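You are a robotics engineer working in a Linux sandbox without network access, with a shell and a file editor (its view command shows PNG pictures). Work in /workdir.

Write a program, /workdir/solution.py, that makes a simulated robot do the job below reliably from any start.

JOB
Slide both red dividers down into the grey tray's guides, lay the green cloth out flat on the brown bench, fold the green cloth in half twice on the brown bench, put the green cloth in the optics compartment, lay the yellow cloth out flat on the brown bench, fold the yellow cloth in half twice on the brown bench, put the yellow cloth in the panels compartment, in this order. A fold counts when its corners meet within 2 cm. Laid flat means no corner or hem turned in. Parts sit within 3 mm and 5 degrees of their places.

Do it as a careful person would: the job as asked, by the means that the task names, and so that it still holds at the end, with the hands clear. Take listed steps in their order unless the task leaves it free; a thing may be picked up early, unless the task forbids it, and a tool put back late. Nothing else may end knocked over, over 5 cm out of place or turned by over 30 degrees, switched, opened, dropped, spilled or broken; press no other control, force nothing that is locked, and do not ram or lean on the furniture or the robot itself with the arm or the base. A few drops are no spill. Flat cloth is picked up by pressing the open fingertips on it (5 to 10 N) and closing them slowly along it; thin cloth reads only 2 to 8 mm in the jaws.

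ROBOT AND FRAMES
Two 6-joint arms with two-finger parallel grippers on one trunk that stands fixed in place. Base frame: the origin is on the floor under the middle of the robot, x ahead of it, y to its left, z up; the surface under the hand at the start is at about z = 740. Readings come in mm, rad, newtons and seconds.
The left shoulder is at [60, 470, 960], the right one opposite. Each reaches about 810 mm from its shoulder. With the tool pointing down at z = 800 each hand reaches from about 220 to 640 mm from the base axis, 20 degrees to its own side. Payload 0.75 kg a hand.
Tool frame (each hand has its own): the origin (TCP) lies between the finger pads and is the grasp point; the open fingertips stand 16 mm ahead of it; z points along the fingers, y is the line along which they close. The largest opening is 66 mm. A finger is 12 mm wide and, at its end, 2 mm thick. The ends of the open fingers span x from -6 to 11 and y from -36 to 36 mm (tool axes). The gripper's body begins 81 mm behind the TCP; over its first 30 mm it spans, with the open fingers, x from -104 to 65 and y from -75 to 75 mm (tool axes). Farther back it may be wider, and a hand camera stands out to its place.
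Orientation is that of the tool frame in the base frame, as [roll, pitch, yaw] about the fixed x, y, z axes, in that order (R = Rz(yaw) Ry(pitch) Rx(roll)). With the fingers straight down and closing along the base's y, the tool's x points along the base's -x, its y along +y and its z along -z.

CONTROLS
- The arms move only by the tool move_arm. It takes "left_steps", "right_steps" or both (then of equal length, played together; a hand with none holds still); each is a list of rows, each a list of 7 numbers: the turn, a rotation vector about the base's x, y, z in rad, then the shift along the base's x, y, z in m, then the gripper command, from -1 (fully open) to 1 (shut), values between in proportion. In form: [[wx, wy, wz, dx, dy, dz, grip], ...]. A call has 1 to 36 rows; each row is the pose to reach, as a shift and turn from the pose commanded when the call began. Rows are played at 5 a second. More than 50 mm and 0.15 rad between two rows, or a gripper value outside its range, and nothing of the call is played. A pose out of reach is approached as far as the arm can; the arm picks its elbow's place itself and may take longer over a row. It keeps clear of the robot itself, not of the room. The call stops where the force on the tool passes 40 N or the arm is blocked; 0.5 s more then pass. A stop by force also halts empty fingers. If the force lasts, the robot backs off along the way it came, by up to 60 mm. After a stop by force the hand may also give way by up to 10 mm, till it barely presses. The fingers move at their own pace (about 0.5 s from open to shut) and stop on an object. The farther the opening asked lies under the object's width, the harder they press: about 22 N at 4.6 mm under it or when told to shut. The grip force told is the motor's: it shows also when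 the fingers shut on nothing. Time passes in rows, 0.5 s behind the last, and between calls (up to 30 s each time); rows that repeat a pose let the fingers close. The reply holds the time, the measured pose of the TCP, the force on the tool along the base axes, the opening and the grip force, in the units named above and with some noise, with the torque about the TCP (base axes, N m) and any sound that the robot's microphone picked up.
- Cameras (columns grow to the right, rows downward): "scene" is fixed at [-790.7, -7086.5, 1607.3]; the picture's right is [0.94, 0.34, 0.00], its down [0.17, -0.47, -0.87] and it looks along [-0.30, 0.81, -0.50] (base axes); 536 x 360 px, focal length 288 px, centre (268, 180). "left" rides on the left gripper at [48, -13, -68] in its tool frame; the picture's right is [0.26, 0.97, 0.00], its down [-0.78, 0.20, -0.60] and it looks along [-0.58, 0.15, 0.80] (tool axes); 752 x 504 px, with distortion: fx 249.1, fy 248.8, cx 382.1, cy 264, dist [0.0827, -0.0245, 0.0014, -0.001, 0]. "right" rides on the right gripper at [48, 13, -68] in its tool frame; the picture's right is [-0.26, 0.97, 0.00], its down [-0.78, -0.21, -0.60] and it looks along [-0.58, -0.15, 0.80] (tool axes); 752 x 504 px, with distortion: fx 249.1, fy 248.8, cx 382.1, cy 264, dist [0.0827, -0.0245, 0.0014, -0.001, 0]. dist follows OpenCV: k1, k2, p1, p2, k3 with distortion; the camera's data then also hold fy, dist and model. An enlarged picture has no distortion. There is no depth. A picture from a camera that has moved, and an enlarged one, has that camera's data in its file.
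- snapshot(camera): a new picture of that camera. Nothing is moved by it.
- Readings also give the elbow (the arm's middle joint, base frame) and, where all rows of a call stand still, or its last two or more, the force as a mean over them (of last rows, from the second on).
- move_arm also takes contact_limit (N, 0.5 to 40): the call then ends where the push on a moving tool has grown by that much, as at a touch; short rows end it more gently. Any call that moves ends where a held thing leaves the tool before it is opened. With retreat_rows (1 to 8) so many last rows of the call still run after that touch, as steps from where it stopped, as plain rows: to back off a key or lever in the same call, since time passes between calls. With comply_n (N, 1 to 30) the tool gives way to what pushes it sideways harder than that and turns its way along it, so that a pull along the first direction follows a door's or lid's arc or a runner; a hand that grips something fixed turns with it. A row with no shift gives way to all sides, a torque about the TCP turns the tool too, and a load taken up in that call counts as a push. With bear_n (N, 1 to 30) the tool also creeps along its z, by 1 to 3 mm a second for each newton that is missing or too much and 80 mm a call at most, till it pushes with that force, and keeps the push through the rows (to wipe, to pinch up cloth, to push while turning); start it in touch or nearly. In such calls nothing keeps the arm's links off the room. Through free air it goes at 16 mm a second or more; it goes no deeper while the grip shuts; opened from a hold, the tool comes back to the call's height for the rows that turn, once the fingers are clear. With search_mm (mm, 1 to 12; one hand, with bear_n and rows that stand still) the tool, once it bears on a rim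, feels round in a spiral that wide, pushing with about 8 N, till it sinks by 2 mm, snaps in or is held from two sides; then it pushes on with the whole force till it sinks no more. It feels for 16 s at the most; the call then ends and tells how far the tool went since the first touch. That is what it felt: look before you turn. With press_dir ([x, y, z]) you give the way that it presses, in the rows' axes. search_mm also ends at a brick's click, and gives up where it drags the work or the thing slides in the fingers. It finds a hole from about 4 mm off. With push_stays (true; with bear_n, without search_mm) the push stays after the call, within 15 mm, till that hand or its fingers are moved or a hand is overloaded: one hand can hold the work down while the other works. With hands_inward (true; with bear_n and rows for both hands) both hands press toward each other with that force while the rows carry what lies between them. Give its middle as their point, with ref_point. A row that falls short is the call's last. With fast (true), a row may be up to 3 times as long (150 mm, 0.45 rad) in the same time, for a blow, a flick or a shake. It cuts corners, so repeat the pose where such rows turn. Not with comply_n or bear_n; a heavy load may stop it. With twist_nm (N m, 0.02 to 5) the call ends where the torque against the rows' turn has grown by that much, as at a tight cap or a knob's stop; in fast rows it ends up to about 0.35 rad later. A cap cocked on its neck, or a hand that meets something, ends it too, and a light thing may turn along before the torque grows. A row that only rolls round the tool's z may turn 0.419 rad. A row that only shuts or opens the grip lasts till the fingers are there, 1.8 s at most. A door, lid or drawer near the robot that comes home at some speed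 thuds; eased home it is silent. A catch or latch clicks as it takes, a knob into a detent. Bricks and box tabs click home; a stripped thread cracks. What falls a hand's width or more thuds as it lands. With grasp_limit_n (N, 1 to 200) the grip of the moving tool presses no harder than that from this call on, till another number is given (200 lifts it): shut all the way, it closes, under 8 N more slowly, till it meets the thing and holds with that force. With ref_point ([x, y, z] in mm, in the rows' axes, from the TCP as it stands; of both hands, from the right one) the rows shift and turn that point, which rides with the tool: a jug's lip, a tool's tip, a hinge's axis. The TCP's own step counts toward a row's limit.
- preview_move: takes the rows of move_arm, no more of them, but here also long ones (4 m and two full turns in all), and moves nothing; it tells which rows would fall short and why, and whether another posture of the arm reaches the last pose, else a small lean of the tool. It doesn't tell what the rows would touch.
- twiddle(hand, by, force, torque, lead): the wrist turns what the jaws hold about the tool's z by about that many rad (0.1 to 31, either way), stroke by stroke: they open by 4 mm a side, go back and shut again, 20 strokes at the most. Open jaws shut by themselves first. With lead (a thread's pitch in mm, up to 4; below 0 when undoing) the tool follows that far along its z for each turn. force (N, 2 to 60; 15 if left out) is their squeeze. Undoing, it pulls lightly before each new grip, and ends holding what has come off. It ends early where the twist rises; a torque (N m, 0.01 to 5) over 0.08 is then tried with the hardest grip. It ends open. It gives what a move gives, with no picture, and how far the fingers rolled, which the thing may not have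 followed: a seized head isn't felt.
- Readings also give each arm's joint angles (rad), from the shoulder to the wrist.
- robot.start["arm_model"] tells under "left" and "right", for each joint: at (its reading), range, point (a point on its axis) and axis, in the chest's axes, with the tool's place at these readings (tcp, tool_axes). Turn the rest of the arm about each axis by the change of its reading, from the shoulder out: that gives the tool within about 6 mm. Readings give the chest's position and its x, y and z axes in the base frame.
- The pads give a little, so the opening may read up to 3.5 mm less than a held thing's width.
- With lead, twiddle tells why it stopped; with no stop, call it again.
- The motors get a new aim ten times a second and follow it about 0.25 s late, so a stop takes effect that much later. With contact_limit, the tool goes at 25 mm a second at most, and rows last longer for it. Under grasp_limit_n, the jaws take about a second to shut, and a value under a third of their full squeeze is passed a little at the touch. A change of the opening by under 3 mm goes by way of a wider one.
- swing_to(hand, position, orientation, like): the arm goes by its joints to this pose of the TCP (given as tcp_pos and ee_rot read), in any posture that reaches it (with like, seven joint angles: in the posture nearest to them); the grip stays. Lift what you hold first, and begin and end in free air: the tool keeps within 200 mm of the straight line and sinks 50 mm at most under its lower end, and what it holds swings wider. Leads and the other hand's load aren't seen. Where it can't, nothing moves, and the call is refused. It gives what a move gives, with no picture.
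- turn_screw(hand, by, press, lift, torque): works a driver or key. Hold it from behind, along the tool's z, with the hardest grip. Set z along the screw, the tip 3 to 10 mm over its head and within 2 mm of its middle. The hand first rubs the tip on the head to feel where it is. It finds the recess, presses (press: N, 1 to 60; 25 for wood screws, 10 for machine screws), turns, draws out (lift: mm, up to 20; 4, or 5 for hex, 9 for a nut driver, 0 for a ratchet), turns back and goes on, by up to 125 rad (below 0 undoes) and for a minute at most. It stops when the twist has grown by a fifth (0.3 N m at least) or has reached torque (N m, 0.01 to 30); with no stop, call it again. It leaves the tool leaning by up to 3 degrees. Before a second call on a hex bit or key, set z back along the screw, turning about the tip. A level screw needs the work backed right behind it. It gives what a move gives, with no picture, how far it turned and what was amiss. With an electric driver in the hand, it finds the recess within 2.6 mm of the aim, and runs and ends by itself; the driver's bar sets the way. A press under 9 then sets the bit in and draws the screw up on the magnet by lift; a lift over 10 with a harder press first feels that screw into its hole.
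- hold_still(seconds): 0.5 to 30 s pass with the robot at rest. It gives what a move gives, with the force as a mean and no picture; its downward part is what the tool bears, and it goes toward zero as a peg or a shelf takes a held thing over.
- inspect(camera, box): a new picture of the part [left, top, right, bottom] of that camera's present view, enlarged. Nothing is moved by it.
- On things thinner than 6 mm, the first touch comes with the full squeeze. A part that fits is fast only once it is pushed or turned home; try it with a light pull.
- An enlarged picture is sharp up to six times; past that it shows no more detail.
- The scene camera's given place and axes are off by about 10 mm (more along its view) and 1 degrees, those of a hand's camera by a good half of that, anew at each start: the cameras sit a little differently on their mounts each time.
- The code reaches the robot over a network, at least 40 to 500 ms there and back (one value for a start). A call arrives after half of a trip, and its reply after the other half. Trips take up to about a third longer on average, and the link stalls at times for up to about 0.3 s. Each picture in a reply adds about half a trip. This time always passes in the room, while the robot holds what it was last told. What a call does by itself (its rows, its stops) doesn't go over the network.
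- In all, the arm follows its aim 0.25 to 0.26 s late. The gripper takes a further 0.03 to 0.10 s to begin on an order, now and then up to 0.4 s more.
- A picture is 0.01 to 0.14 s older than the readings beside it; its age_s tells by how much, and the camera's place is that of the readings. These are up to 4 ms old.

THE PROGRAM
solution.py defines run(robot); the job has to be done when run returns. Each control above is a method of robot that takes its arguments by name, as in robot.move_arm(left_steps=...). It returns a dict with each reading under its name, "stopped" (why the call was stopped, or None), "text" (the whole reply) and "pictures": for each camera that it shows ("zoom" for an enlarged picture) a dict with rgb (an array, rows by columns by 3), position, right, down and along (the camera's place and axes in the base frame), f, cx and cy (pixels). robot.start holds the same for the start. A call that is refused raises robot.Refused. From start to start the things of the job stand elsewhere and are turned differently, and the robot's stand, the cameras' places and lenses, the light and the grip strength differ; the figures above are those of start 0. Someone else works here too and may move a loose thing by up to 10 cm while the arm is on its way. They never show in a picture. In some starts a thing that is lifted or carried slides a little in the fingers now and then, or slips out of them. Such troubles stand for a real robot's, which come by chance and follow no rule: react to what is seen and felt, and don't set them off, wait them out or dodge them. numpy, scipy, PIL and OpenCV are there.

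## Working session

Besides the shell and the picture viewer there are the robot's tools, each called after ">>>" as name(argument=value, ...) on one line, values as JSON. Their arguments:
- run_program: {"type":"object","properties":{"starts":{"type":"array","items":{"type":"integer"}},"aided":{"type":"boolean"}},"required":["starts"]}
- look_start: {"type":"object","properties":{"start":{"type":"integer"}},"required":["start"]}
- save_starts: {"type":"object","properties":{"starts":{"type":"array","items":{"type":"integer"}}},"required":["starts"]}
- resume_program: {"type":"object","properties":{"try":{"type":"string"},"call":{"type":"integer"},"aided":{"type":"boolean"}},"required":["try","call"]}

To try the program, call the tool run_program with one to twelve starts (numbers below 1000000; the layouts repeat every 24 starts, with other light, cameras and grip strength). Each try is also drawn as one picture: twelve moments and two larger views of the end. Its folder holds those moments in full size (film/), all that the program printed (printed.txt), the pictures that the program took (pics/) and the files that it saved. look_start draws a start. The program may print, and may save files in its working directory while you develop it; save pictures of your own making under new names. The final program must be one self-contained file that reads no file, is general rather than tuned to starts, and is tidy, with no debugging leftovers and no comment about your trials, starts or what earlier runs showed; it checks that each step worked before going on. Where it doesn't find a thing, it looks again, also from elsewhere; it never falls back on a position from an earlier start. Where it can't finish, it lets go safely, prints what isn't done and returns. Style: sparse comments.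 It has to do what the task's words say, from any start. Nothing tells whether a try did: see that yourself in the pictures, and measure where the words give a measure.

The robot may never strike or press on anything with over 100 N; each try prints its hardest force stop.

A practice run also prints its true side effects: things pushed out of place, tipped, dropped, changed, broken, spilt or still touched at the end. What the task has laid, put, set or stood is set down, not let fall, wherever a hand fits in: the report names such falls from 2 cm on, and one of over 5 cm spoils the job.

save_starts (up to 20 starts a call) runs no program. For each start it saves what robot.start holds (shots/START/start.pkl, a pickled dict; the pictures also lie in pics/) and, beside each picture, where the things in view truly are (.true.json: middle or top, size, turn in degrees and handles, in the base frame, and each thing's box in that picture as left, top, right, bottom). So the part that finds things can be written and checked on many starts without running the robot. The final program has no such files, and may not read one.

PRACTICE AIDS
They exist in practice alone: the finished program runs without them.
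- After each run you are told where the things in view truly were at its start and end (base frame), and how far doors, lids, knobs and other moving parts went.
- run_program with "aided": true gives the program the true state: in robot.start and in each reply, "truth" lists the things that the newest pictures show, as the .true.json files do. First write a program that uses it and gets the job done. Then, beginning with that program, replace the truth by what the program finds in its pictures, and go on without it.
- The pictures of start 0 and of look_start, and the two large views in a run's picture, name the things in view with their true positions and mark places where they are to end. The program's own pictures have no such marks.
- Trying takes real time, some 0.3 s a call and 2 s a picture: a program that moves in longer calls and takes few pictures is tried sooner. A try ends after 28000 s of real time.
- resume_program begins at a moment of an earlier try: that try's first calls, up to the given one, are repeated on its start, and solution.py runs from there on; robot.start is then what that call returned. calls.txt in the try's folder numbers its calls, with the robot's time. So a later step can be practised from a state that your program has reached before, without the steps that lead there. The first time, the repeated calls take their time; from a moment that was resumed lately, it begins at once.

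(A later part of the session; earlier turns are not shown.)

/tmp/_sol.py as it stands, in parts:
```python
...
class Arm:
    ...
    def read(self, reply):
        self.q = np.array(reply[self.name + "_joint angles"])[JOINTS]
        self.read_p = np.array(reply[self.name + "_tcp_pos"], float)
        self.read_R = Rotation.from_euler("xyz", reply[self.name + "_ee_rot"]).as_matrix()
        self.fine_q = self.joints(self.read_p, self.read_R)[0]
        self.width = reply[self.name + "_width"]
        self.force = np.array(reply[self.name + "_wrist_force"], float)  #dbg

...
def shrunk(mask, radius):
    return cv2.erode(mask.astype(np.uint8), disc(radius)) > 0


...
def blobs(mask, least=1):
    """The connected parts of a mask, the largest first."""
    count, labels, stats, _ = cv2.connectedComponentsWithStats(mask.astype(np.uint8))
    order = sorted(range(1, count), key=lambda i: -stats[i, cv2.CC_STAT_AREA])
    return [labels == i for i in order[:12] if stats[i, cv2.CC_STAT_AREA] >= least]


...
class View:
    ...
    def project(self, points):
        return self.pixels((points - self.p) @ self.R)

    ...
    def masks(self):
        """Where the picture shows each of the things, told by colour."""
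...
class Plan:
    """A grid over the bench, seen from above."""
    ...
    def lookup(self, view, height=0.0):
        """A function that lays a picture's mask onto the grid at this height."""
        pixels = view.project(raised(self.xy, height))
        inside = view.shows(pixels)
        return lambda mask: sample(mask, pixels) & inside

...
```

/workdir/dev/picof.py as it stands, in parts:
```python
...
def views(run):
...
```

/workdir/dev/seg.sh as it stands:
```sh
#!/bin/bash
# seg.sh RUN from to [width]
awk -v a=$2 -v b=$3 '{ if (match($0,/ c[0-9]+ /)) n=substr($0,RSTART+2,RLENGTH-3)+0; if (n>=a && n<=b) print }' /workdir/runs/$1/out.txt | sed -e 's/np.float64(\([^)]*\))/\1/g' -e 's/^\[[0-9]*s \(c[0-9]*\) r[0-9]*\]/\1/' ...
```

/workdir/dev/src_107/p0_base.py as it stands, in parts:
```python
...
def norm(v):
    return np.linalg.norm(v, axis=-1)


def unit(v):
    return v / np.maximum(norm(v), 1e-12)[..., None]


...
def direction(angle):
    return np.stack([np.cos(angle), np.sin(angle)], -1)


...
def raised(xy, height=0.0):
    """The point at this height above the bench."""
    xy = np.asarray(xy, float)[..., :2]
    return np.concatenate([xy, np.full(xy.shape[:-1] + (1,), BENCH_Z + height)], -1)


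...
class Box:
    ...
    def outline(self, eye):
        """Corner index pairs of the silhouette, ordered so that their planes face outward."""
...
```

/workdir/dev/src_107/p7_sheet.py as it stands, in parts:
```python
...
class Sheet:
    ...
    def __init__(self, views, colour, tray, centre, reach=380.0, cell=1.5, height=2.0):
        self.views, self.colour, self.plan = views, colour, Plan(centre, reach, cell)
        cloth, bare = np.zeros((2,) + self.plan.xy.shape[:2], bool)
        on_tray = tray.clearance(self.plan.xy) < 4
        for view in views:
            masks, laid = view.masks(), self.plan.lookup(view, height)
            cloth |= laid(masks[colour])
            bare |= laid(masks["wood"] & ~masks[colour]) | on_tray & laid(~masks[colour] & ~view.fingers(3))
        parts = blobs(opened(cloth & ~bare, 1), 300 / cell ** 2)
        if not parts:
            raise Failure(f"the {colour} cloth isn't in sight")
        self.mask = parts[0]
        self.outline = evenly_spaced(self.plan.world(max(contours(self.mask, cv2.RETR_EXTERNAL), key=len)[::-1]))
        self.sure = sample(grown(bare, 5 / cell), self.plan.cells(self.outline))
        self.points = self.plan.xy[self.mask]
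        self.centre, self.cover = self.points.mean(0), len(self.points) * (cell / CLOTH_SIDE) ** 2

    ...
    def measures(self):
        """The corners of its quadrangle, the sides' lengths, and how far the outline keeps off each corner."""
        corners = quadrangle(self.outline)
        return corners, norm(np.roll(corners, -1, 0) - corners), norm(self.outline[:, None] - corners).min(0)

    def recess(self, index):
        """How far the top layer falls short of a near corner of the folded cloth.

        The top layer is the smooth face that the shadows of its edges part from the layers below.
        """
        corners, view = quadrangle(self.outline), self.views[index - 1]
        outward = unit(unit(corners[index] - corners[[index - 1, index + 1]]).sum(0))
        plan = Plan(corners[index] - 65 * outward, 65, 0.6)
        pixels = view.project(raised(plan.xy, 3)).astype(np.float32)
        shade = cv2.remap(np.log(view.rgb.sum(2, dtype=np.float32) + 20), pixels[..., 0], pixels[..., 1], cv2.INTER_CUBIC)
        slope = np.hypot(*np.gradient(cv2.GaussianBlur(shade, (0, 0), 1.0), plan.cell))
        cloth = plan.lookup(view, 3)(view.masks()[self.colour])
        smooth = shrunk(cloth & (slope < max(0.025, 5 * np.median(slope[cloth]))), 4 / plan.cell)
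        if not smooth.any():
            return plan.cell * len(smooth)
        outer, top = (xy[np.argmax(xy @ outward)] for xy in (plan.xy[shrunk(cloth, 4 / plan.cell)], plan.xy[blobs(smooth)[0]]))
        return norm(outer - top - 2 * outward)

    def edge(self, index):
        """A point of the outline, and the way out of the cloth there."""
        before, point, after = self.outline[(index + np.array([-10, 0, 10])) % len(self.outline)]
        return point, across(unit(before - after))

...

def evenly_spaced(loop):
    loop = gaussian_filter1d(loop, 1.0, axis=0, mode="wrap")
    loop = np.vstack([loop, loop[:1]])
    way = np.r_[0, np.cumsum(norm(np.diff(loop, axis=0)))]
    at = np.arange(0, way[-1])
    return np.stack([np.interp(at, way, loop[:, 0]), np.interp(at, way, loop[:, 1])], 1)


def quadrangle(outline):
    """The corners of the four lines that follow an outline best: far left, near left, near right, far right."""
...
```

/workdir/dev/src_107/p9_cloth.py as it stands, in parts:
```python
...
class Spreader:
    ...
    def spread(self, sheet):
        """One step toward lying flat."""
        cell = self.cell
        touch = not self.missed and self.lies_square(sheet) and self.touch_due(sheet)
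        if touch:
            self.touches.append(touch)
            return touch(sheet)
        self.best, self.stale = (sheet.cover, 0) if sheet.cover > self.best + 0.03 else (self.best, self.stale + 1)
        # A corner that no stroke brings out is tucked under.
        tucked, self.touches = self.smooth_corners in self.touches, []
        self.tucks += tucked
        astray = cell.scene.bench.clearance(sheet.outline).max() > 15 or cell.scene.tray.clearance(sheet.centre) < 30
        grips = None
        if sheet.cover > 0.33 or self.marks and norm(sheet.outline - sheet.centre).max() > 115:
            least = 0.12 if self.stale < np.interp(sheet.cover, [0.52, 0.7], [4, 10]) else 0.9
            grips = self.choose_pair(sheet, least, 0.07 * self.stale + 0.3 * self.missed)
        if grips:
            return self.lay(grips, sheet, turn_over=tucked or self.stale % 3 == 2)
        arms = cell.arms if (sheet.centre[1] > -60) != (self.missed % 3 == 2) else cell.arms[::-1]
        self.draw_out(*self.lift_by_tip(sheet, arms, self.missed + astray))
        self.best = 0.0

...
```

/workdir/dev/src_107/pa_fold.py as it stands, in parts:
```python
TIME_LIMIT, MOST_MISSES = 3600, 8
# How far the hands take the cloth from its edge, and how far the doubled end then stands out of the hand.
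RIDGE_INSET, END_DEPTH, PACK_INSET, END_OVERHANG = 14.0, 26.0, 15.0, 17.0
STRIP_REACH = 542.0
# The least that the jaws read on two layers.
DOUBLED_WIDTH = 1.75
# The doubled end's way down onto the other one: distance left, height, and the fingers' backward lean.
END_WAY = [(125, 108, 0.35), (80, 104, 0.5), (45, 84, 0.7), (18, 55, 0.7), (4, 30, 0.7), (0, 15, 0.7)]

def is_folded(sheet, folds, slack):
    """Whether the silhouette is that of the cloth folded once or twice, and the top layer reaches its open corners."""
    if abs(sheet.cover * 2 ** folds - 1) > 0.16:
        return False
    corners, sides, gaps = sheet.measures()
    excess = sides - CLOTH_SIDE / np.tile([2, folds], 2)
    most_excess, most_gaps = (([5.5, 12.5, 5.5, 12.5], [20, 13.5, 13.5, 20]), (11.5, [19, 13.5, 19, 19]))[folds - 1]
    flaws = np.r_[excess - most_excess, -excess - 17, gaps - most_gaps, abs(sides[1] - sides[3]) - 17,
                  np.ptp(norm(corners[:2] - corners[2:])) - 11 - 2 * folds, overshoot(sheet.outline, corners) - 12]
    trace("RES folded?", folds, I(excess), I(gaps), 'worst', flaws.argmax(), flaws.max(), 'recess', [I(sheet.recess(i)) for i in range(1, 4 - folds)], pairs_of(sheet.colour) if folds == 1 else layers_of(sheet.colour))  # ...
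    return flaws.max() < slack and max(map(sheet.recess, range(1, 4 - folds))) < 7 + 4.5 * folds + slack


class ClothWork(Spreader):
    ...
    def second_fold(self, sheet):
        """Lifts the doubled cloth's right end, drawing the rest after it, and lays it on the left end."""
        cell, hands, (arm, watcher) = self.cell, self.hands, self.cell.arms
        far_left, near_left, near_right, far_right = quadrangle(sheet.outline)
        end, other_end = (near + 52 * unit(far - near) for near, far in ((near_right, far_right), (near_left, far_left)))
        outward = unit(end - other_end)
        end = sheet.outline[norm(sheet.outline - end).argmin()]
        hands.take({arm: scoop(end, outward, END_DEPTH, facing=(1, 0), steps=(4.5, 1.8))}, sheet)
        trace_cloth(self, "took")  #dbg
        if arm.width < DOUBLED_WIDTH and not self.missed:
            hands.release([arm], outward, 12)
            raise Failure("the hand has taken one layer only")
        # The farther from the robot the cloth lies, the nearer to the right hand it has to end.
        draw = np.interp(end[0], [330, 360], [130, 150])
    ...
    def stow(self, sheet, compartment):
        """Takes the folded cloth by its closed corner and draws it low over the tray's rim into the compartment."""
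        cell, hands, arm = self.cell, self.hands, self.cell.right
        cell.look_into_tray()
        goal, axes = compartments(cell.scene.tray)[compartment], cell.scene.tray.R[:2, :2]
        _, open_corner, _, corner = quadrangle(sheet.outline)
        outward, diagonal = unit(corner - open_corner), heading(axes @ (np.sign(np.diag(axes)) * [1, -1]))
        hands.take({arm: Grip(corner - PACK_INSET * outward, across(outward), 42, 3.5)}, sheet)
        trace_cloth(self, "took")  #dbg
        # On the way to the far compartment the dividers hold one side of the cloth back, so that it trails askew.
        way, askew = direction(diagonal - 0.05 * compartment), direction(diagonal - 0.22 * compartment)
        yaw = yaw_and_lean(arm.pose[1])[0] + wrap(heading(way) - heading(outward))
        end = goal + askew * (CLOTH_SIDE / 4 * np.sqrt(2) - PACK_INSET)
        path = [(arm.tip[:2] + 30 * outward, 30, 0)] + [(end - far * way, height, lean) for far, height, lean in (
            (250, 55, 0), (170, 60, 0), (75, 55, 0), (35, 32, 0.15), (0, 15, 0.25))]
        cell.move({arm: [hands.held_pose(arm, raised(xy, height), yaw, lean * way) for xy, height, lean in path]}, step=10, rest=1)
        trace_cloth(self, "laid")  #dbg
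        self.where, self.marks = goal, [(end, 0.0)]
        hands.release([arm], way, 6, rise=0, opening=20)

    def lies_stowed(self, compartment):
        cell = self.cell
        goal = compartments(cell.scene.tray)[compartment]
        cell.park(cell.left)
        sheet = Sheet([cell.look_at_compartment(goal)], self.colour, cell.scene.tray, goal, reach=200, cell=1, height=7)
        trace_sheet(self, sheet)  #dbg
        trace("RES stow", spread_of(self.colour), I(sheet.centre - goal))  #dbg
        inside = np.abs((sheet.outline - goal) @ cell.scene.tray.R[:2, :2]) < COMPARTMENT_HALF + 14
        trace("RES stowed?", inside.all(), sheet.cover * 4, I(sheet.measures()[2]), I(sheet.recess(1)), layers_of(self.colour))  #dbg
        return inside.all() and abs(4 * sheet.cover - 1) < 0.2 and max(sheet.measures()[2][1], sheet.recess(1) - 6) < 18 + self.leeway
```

```bash
cd /workdir; dev/seg.sh 107_start85 740 830 170 | grep -v truth | head -70; python dev/sheets.py 6 300 107_start85:700:860
```

```text
c740 took [('r',1.0,75,0.15)]
c741 lifted 1 [ -7. -62.  83.] 206.05 2.3 1.0
c744 stretch 236.43 235.83 2.3 1.0
c744 pair_way 0 1
c750 look yellow area 0.727 sure 1.00 sides [230. 201. 232. 226.] gaps [ 2.   5.1 13.1  2.9] [[550,111],[320,118],[289,-80],[518,-113]]
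c750 pair 0.85 [([538.0,113.0],32.0,1.0),([337.0,107.0],32.0,1.0)]
c752 motion [-7.54  3.4 ] 0.38 1.04 82
c753 motion [-0.2   4.24] -0.17 1.14 91
c758 closed [([3.9,4.8,4.0],11.2),([-2.9,2.2,6.0],2.0)]
c758 FAIL the hands would meet < spread lay take pinch move
c765 look yellow area 0.704 sure 1.00 sides [234. 191. 231. 223.] gaps [ 6.  13.2  7.   1.3] [[548,111],[314,111],[289,-79],[518,-110]]
c765 pair 1.05 [([511.0,-96.0],38,0.8),([538.0,96.0],38,0.8)]
c771 closed [([-5.0,-10.9,3.8],2.0),([-4.1,9.7,3.7],2.0)]
c772 took [('l',2.0,-17,0.3),('r',2.0,-18,0.3)]
c773 lifted 1 [ -9. -10.  -8.] 175.27 2.0 2.0
c775 stretch 177.18 175.06 2.0 2.0
c775 pair_way 0 1
c781 look yellow area 0.719 sure 1.00 sides [236. 212. 226. 212.] gaps [ 5.6 10.7 11.6  2.1] [[487,109],[253,86],[263,-126],[487,-102]]
c781 pair 0.68 [([485.0,107.0],32.0,1.0),([270.0,76.0],32.0,1.0)]
c783 motion [-2.81 -2.15] 0.62 1.93 39
c784 motion [-0.67  0.15] 0.37 0.52 68
c789 closed [([1.0,5.6,1.7],2.0),([-1.2,-2.2,4.5],2.0)]
c790 took [('l',2.0,-172,0.03),('r',2.0,13,0.3)]
c790 FAIL the hands can't lift the cloth together < spread lay lift_pair
c796 look yellow area 0.682 sure 1.00 sides [227. 205. 228. 201.] gaps [ 2.  11.   7.5  0.6] [[476,103],[251,68],[274,-135],[499,-96]]
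c796 pair 0.77 [([484.0,101.0],32.0,1.0),([274.0,60.0],32.0,1.0)]
c798 motion [-7.27  0.88] 0.14 1.95 54
c799 motion [-0.18  5.82] -0.43 0.6 67
c804 closed [([3.2,3.4,1.7],4.0),([-4.0,2.6,4.1],2.0)]
c805 took [('l',1.7,-164,0.03),('r',2.0,28,0.3)]
c805 FAIL the hands can't lift the cloth together < spread lay lift_pair
c812 look yellow area 0.678 sure 1.00 sides [228. 200. 228. 199.] gaps [ 4.  11.8  3.8  0.3] [[476,97],[251,59],[274,-140],[499,-101]]
c812 no way 1.02 [([285.0,-126.0],32.0,1.0),([487.0,-94.0],32.0,1.0)]
c812 pair 0.36 [([499.0,88.0],32.0,1.0),([274.0,54.0],32.0,1.0)]
c814 motion [-2.26  3.76] -0.22 4.73 51
c814 FAIL the cloth has moved < spread lay take shift
c818 look yellow area 0.678 sure 1.00 sides [228. 203. 229. 198.] gaps [ 3.  11.7 12.   1.3] [[476,96],[251,60],[274,-141],[499,-101]]
c818 no way 2.15 [([290.0,-125.0],32.0,1.0),([489.0,-93.0],32.0,1.0)]
c818 pair 2.03 [([498.0,90.0],32.0,1.0),([276.0,54.0],32.0,1.0)]
c820 motion [1.96 3.12] -0.28 4.67 57
c820 FAIL the cloth has moved < spread lay take shift
c824 look yellow area 0.677 sure 1.00 sides [228. 203. 229. 198.] gaps [ 3.1 11.7 11.4  1.2] [[476,96],[251,61],[274,-141],[499,-101]]
c824 pair 3.25 [([498.0,90.0],32.0,1.0),([275.0,54.0],32.0,1.0)]
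c826 motion [3.61 3.42] -0.11 3.36 51
c827 motion [-0.81  0.9 ] 0.55 0.68 82Traceback (most recent call last):
  File "/workdir/dev/sheets.py", line 20, in <module>
    cv2.imwrite('/tmp/a.png',np.vstack([np.hstack(tiles[i:i+cols]) for i in range(0,len(tiles),cols)]))
                             ~~~~~~~~~^^^^^^^^^^^^^^^^^^^^^^^^^^^^^^^^^^^^^^^^^^^^^^^^^^^^^^^^^^^^^^^^
    return _nx.concatenate(arrs, 0, dtype=dtype, casting=casting)
           ~~~~~~~~~~~~~~~^^^^^^^^^^^^^^^^^^^^^^^^^^^^^^^^^^^^^^^
ValueError: need at least one array to concatenate
```

View /tmp/a.png

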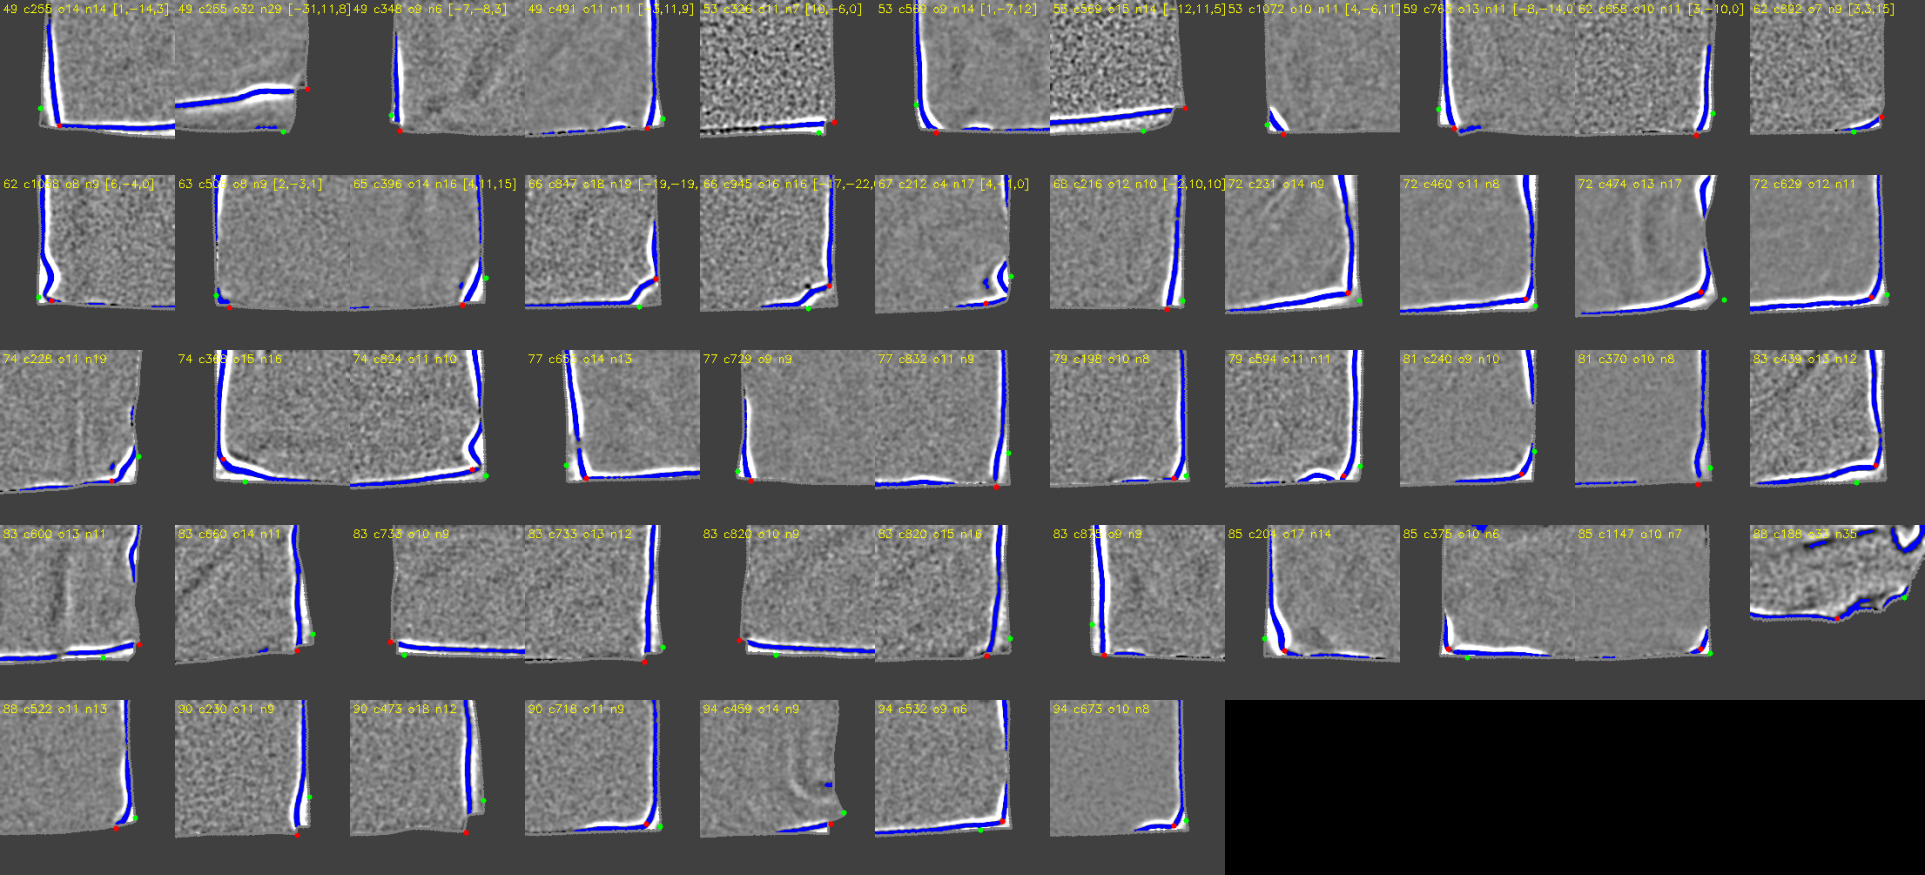

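```bash
cd /workdir; python - <<'E'
import re
def sub(f,a,b):
    s=open(f).read(); assert s.count(a)==1,(f,a,s.count(a)); open(f,'w').write(s.replace(a,b))
f='src/p7_sheet.py'; s=open(f).read()
i=s.index('    def recess(self, index):'); j=s.index('    def edge(self, index):')
s=s[:i]+'''    def recess(self, index):
        """How far the top layer falls short of a near corner of the folded cloth.

        The layers' edges show as dark lines; the top layer's corner is the outermost wedge that none of them crosses.
        """
        corners, view, height = quadrangle(self.outline), self.views[index - 1], self.height + 1.6 / self.cover
        sides = unit(corners[index] - corners[[index - 1, index + 1]])
        outward = unit(sides.sum(0))
        plan = Plan(corners[index] - 45 * outward, 60, 0.6)
        pixels = view.project(raised(plan.xy, height)).astype(np.float32)
        shade = cv2.remap(np.log(view.rgb.sum(2, dtype=np.float32) + 20), pixels[..., 0], pixels[..., 1], cv2.INTER_CUBIC)
        cloth = plan.lookup(view, height)(view.masks()[self.colour])
        blocked = np.float32(~cloth | dark_lines(shade, shrunk(cloth, 3)))
        offsets = Plan((0, 0), 48, plan.cell).xy
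        wedge = np.float32((norm(offsets) <= 48) & (-offsets @ outward >= 0.81 * norm(offsets)))
        free = plan.xy[cv2.filter2D(blocked, -1, wedge, borderType=cv2.BORDER_REPLICATE) < 3]
        if not len(free):
            return np.inf
        top, tip = (xy[np.argmax(xy @ outward)] for xy in (free, self.outline))
        return norm(np.maximum((self.outline[norm(self.outline - tip) < 20] - top) @ sides.T, 0)).max()

'''+s[j:]
s=s.replace('''def evenly_spaced(loop):''','''def dark_lines(shade, mask):
    """Where narrow shadows stand out from a picture's grain within a mask."""
    if not mask.any():
        return mask
    wide, fine = (gaussian_filter(shade * mask, width) / (gaussian_filter(np.float32(mask), width) + 1e-6) for width in (4, 1.6))
    dark = (wide - fine) * mask
    return sum(blobs(dark > max(0.006, 5 * np.median(np.abs(dark[mask]))), 25), 0 * mask) > 0


def evenly_spaced(loop):''')
s=s.replace("self.views, self.colour, self.plan = views, colour, Plan(centre, reach, cell)","self.views, self.colour, self.height, self.plan = views, colour, height, Plan(centre, reach, cell)")
open(f,'w').write(s)
f='src/pa_fold.py'
sub(f,"TIME_LIMIT, MOST_MISSES = 3600, 8","TIME_LIMIT, MOST_MISSES = 3600, 12")
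sub(f,"14.0, 26.0, 15.0, 17.0","14.0, 26.0, 15.0, 14.0")
sub(f,'''    most_excess, most_gaps = (([5.5, 12.5, 5.5, 12.5], [20, 13.5, 13.5, 20]), (11.5, [19, 13.5, 19, 19]))[folds - 1]
''','''    most_excess, most_gaps, most_recess = FOLD_LIMITS[folds]
''')
sub(f,"    return flaws.max() < slack and max(map(sheet.recess, range(1, 4 - folds))) < 7 + 4.5 * folds + slack\n",
 "    return flaws.max() < slack and all(sheet.recess(corner) < most + slack for corner, most in enumerate(most_recess, 1))\n")
sub(f,"STRIP_REACH = 542.0\n","""STRIP_REACH = 542.0
# For one fold and for two: how much too long the sides, how blunt the corners and how short the top layer may be.
FOLD_LIMITS = {1: ([5.5, 12.5, 5.5, 12.5], [20, 13.5, 13.5, 20], [11.5, 13.5]),
               2: (11.5, [19, 13.5, 19, 19], [16.0])}
""")
sub(f,"        end, other_end = (near + 52 * unit(far - near) for near, far in ((near_right, far_right), (near_left, far_left)))\n",
 "        end, other_end = near_right + 52 * unit(far_right - near_right), near_left + 48.5 * unit(far_left - near_left)\n")
sub(f,"""        # On the way to the far compartment the dividers hold one side of the cloth back, so that it trails askew.
        way, askew = direction(diagonal - 0.05 * compartment), direction(diagonal - 0.22 * compartment)
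""","""        # The rim and the dividers hold one side of the cloth back, so that it trails askew.
        way, askew = direction(diagonal - 0.05 * compartment), direction(diagonal - 0.08 - 0.18 * compartment)
""")
sub(f,"        return inside.all() and abs(4 * sheet.cover - 1) < 0.2 and max(sheet.measures()[2][1], sheet.recess(1) - 6) < 18 + self.leeway",
"""        return inside.all() and abs(4 * sheet.cover - 1) < 0.2 \\
            and max(sheet.measures()[2][1], sheet.recess(1)) < 17.5 + self.leeway""")
sub('src/p9_cloth.py',"        if sheet.cover > 0.33 or self.marks and norm(sheet.outline - sheet.centre).max() > 115:",
"        if self.missed % 4 < 3 and (sheet.cover > 0.33 or self.marks and norm(sheet.outline - sheet.centre).max() > 115):")
E
head -20 src/p0_base.py; awk 'length>125 && !/#dbg/ {print FILENAME":"FNR": "length}' src/*.py | wc -l
```

```text
"""Sets two dividers into a tray, then spreads, folds and stows two cloths.

Lengths are in mm and angles in rad. The arms' readings are corrected by a model that is
fitted, at each start, to the edges of the bench, the tray and the fingers in the pictures.
"""
from contextlib import suppress
from itertools import permutations, product

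import cv2
import numpy as np
from scipy.ndimage import gaussian_filter1d, map_coordinates
from scipy.spatial.transform import Rotation

BENCH_Z = 740.0
TRAY_HALF = np.array([201.0, 94.0, 17.0])
TRAY_FLOOR = BENCH_Z + 4
SLOT_OFFSET = 20.7
COMPARTMENT_OFFSET = 112.0
COMPARTMENT_HALF = np.array([85.0, 90.0])
DIVIDER_HALF = np.array([89.5, 6.0, 22.0])
31
```

```bash
cd /workdir; sed -i 's/from scipy.ndimage import gaussian_filter1d, map_coordinates/from scipy.ndimage import gaussian_filter, gaussian_filter1d, map_coordinates/' src/p0_base.py; awk 'length>120 && !/#dbg/ {print FILENAME":"FNR":"$0}' src/*.py | cut -c5- ; python -c "import black" 2>&1 | tail -1; python -c "import pyflakes" 2>&1 | tail -1
```

```text
p1_arm.py:252:            steps = {arm.name + "_steps": control_rows(aims[arm][first:first + 37], [row[2] for row in part], options.get("fast"))
p1_arm.py:285:                    rows[arm] = [(*pose, last[arm][2] + s * (goal[2] - last[arm][2]), 0.0) for pose, s in zip(poses, share)]
p1_arm.py:311:        return self.play({arm: [(arm.read_p, arm.read_R, w, arm.push) for w in np.linspace(arm.opening, goal, rows + 1)[1:]]
p2_view.py:157:        bent = np.stack([x * k + 2 * p1 * x * y + p2 * (r + 2 * x * x), y * k + p1 * (r + 2 * y * y) + 2 * p2 * x * y], -1)
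p5_dividers.py:37:        fits.append((1, fit_box(guess, sights, [8, 0.3, 6, 0.01, 0.12, 0.005], (0.12, 0.06, 0.03, 0.015, 0.008, 0.004))[0]))
p5_dividers.py:86:            support, share, box = max(((*explained(box, sights), box) for box in boxes), key=lambda fit: fit[0] * fit[1] ** 2)
p5_dividers.py:137:        shown = [sample(mask, pixels) & view.shows(pixels) for mask in (masks["green"] | masks["yellow"], masks["wood"])]
p6_insert.py:79:            self.loose += [box for box in find_dividers(views, cell.scene.bench) if cell.scene.tray.clearance(box.centre) <= 0
p6_insert.py:109:                if self.cell.scene.tray.clearance(box.centre) > 0 or box.corners()[:, 2].min() > TRAY_FLOOR + GUIDE_HEIGHT + 5:
p6_insert.py:143:                options += [(cost + abs(along) + 2 * abs(aside) + 8 * aside ** 2, tip, heading(way), along * way + aside * across(way))
p6_insert.py:200:        self.cell.move({arm: [(tip + UP * max(lows[-1] - low, 0), R) for (tip, R), low in zip(poses, lows)]}, step=28, rest=1)
p6_insert.py:247:            return Box(slot.centre + slot.R @ (edge + [along, inward * aside, GUIDE_HEIGHT - depth]) - R @ edge, R, slot.half)
p7_sheet.py:65:        shade = cv2.remap(np.log(view.rgb.sum(2, dtype=np.float32) + 20), pixels[..., 0], pixels[..., 1], cv2.INTER_CUBIC)
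p7_sheet.py:112:    wide, fine = (gaussian_filter(shade * mask, width) / (gaussian_filter(np.float32(mask), width) + 1e-6) for width in (4, 1.6))
p7_sheet.py:139:    return np.array([centre + np.linalg.solve([a[:2], b[:2]], [a[2], b[2]]) for a, b in zip(lines, lines[1:] + lines[:1])])
p8_hands.py:58:                cost = grip.strictness * abs(wrap(yaw - facing, np.pi)) + 1.5 * abs(abs(lean) - 0.3 * (not grip.scoops)) \
p8_hands.py:61:                if cost < 3.6 and direction(yaw) @ grip.facing >= 0 and min(arm.ease(tip, R), arm.ease(tip + 30 * UP, R)) > 0.25 \
p8_hands.py:106:                    poses[arm] = tip + floor * UP - outward * wider / 2, tilt_turn(outward, grips[arm].steps[0], openings[arm]) @ R
p8_hands.py:108:                cell.go(idle | {arm: (tip + 30 * UP, R, openings[arm]) for arm, (tip, R) in poses.items()}, height=90, rest=1)
p8_hands.py:135:                R = tilt_turn(outwards[arm], np.interp(share, [0, 1], steps[arm]), max((1 - share) * arm.opening, 12)) @ level
p8_hands.py:136:                tracks[arm].append((arm.read_p + share * slides[arm] + (arm.read_R - R) @ TIP, R, (1 - share) * arm.opening, push))
p8_hands.py:164:            paths[arm] = [(*self.held_pose(arm, tip + far * outward + up * UP, *yaw_and_lean(R), wanted=0.3), width) for far, up, width in
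p8_hands.py:170:        """Trails the cloth that hangs from a finger over this spot, holds it there with the other hand, and draws away."""
p8_hands.py:182:        cell.move({arm: [(*pose(*step), 40) for step in ((125, 20, 0.6), (170, 100, 0.7), (250, 330, 0.6))]}, step=16, rest=1)
p8_hands.py:190:        cell.move({arm: [(tip + (3 + 5 * norm(R[:2, 2])) * UP, R)] for arm, (tip, R) in poses.items()}, step=5, rest=2, push=SMOOTH_PUSH)
p8_hands.py:220:        cell.play({arm: [(arm.read_p + (ways[arm] / 2 + 0.03 * UP) * w, arm.read_R, w, SMOOTH_PUSH) for w in openings] for arm in poses})
p8_hands.py:247:                                         {arm: now[arm] + share * (yaws[arm] - now[arm]) for arm in arms}, turn * (1 - share))
p8_hands.py:255:        """Poses along (x, height, forward lean), with the hands turned to the front or moved off the tray if they must be."""
p8_hands.py:259:                steps = [self.pair_poses(raised((x, y + aside), height), span, {arm: share * yaws[arm] for arm in yaws}, lean=(lean, 0))
p8_hands.py:261:                if min(min(hands_gap(*poses.values()), self.tray_gap(*poses[self.cell.right]) + 4) for poses in steps) > 10:
p8_hands.py:268:        steps = self.pair_way([(LIFTED_X, 300, 0.4), (505, 300, 0.45), (628, 300, 0.5), (628, 300, 0.5), (540, 217, 0.5),
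p8_hands.py:276:        steps = self.pair_way([(edge - 28, 300, -0.4), (edge - 20, 165, -0.5), (edge + 45, 85, -0.5), (edge + 130, 38, -0.35),
p9_cloth.py:18:        self.where = Sheet(views, self.colour, scene.tray, scene.bench.centre, reach=(400, 650), cell=4, height=10).centre
p9_cloth.py:149:        tips = sorted(self.rated_tips(sheet), key=lambda tip: -tip.trust * norm(tip.xy - sheet.centre) * self.random.uniform(1, 1.3))
p9_cloth.py:155:        for arm, grip in product(arms, heap + grips if missed > 1 or tray.clearance(sheet.centre) < 0 else grips + heap):
p9_cloth.py:163:        inward = arm.shoulder[:2] + direction(arm.bearing(arm.tip)) * np.clip(norm((arm.tip - arm.shoulder)[:2]), 330, 560)
p9_cloth.py:174:        top, room = raised(start, 365), np.inf if arm is cell.left else start[1] - cell.scene.tray.corners()[:, 1].max() - 50
p9_cloth.py:175:        cell.move({arm: [hands.held_pose(arm, raised(arm.tip, 365), arm.bearing(arm.tip)), hands.held_pose(arm, top, arm.bearing(top))],
p9_cloth.py:176:                   cell.other(arm): [(*cell.viewpoint(cell.other(arm), raised(start, 110), height=300, back=350), MAX_OPENING)]},
p9_cloth.py:181:        path = [(0, min(length + 15, 365)), (25, length - 20), (0.6 * length, 0.42 * length), (length, 30), (length + 25, 8)]
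p9_cloth.py:182:        cell.move({arm: [hands.held_pose(arm, raised(start + way * min(far, room), height), arm.bearing(start), -0.4 * way * far / length)
p9_cloth.py:195:        room = np.min([zone.clearance(grid) for zone in zones] + [norm(grid - other_cloth) - 90, -cell.scene.bench.clearance(grid)], 0)
p9_cloth.py:225:        """A corner that stays turned in however often the cloth is laid anew is caught in itself, and is put up with."""
p9_cloth.py:235:            self.hands.smooth({arm: (corners[i], unit(corners[i] - sheet.centre)) for arm, i in zip(self.cell.arms, pair)
p9_cloth.py:260:        if self.missed % 4 < 3 and (sheet.cover > 0.33 or self.marks and norm(sheet.outline - sheet.centre).max() > 115):
p9_cloth.py:282:                                 (arm.tip + shift, raised(arm.tip + shift, 14 + 40 * (cell.scene.tray.clearance(arm.tip) < 25)))]
pa_fold.py:24:    return flaws.max() < slack and all(sheet.recess(corner) < most + slack for corner, most in enumerate(most_recess, 1))
pa_fold.py:71:        """Lifts the cloth by the middles of its side hems, so that it hangs doubled, and draws it over the bench's edge."""
pa_fold.py:76:        ends = {left: (far_left + near_left) / 2 + skew * across(along), right: (far_right + near_right) / 2 - skew * across(along)}
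pa_fold.py:89:        way = [(self.edge - 20, 135, -0.4), (self.edge - 15, 75, -0.5), (self.edge + 40, 45, -0.5), (self.edge + 85, 25, -0.35),
pa_fold.py:114:                   watcher: [cell.viewpoint(watcher, raised(other_end + shift), height=330, back=330)]}, step=12, rest=1)
pa_fold.py:126:        path = [hands.held_pose(arm, raised(goal - far * way, height), yaw, -lean * way, 0.3) for far, height, lean in END_WAY]
pa_fold.py:147:        cell.move({arm: [hands.held_pose(arm, raised(xy, height), yaw, lean * way) for xy, height, lean in path]}, step=10, rest=1)
pb_run.py:7:    line = cv2.resize(ink[top:top + height, left:left + width].astype(np.float32), (96, 20), interpolation=cv2.INTER_AREA)
pb_run.py:22:    printed = [lettering(cv2.putText(np.zeros((100, 400), np.uint8), word, (10, 70), cv2.FONT_HERSHEY_SIMPLEX, 2, 255, 8))
ModuleNotFoundError: No module named 'black'
ModuleNotFoundError: No module named 'pyflakes'
```

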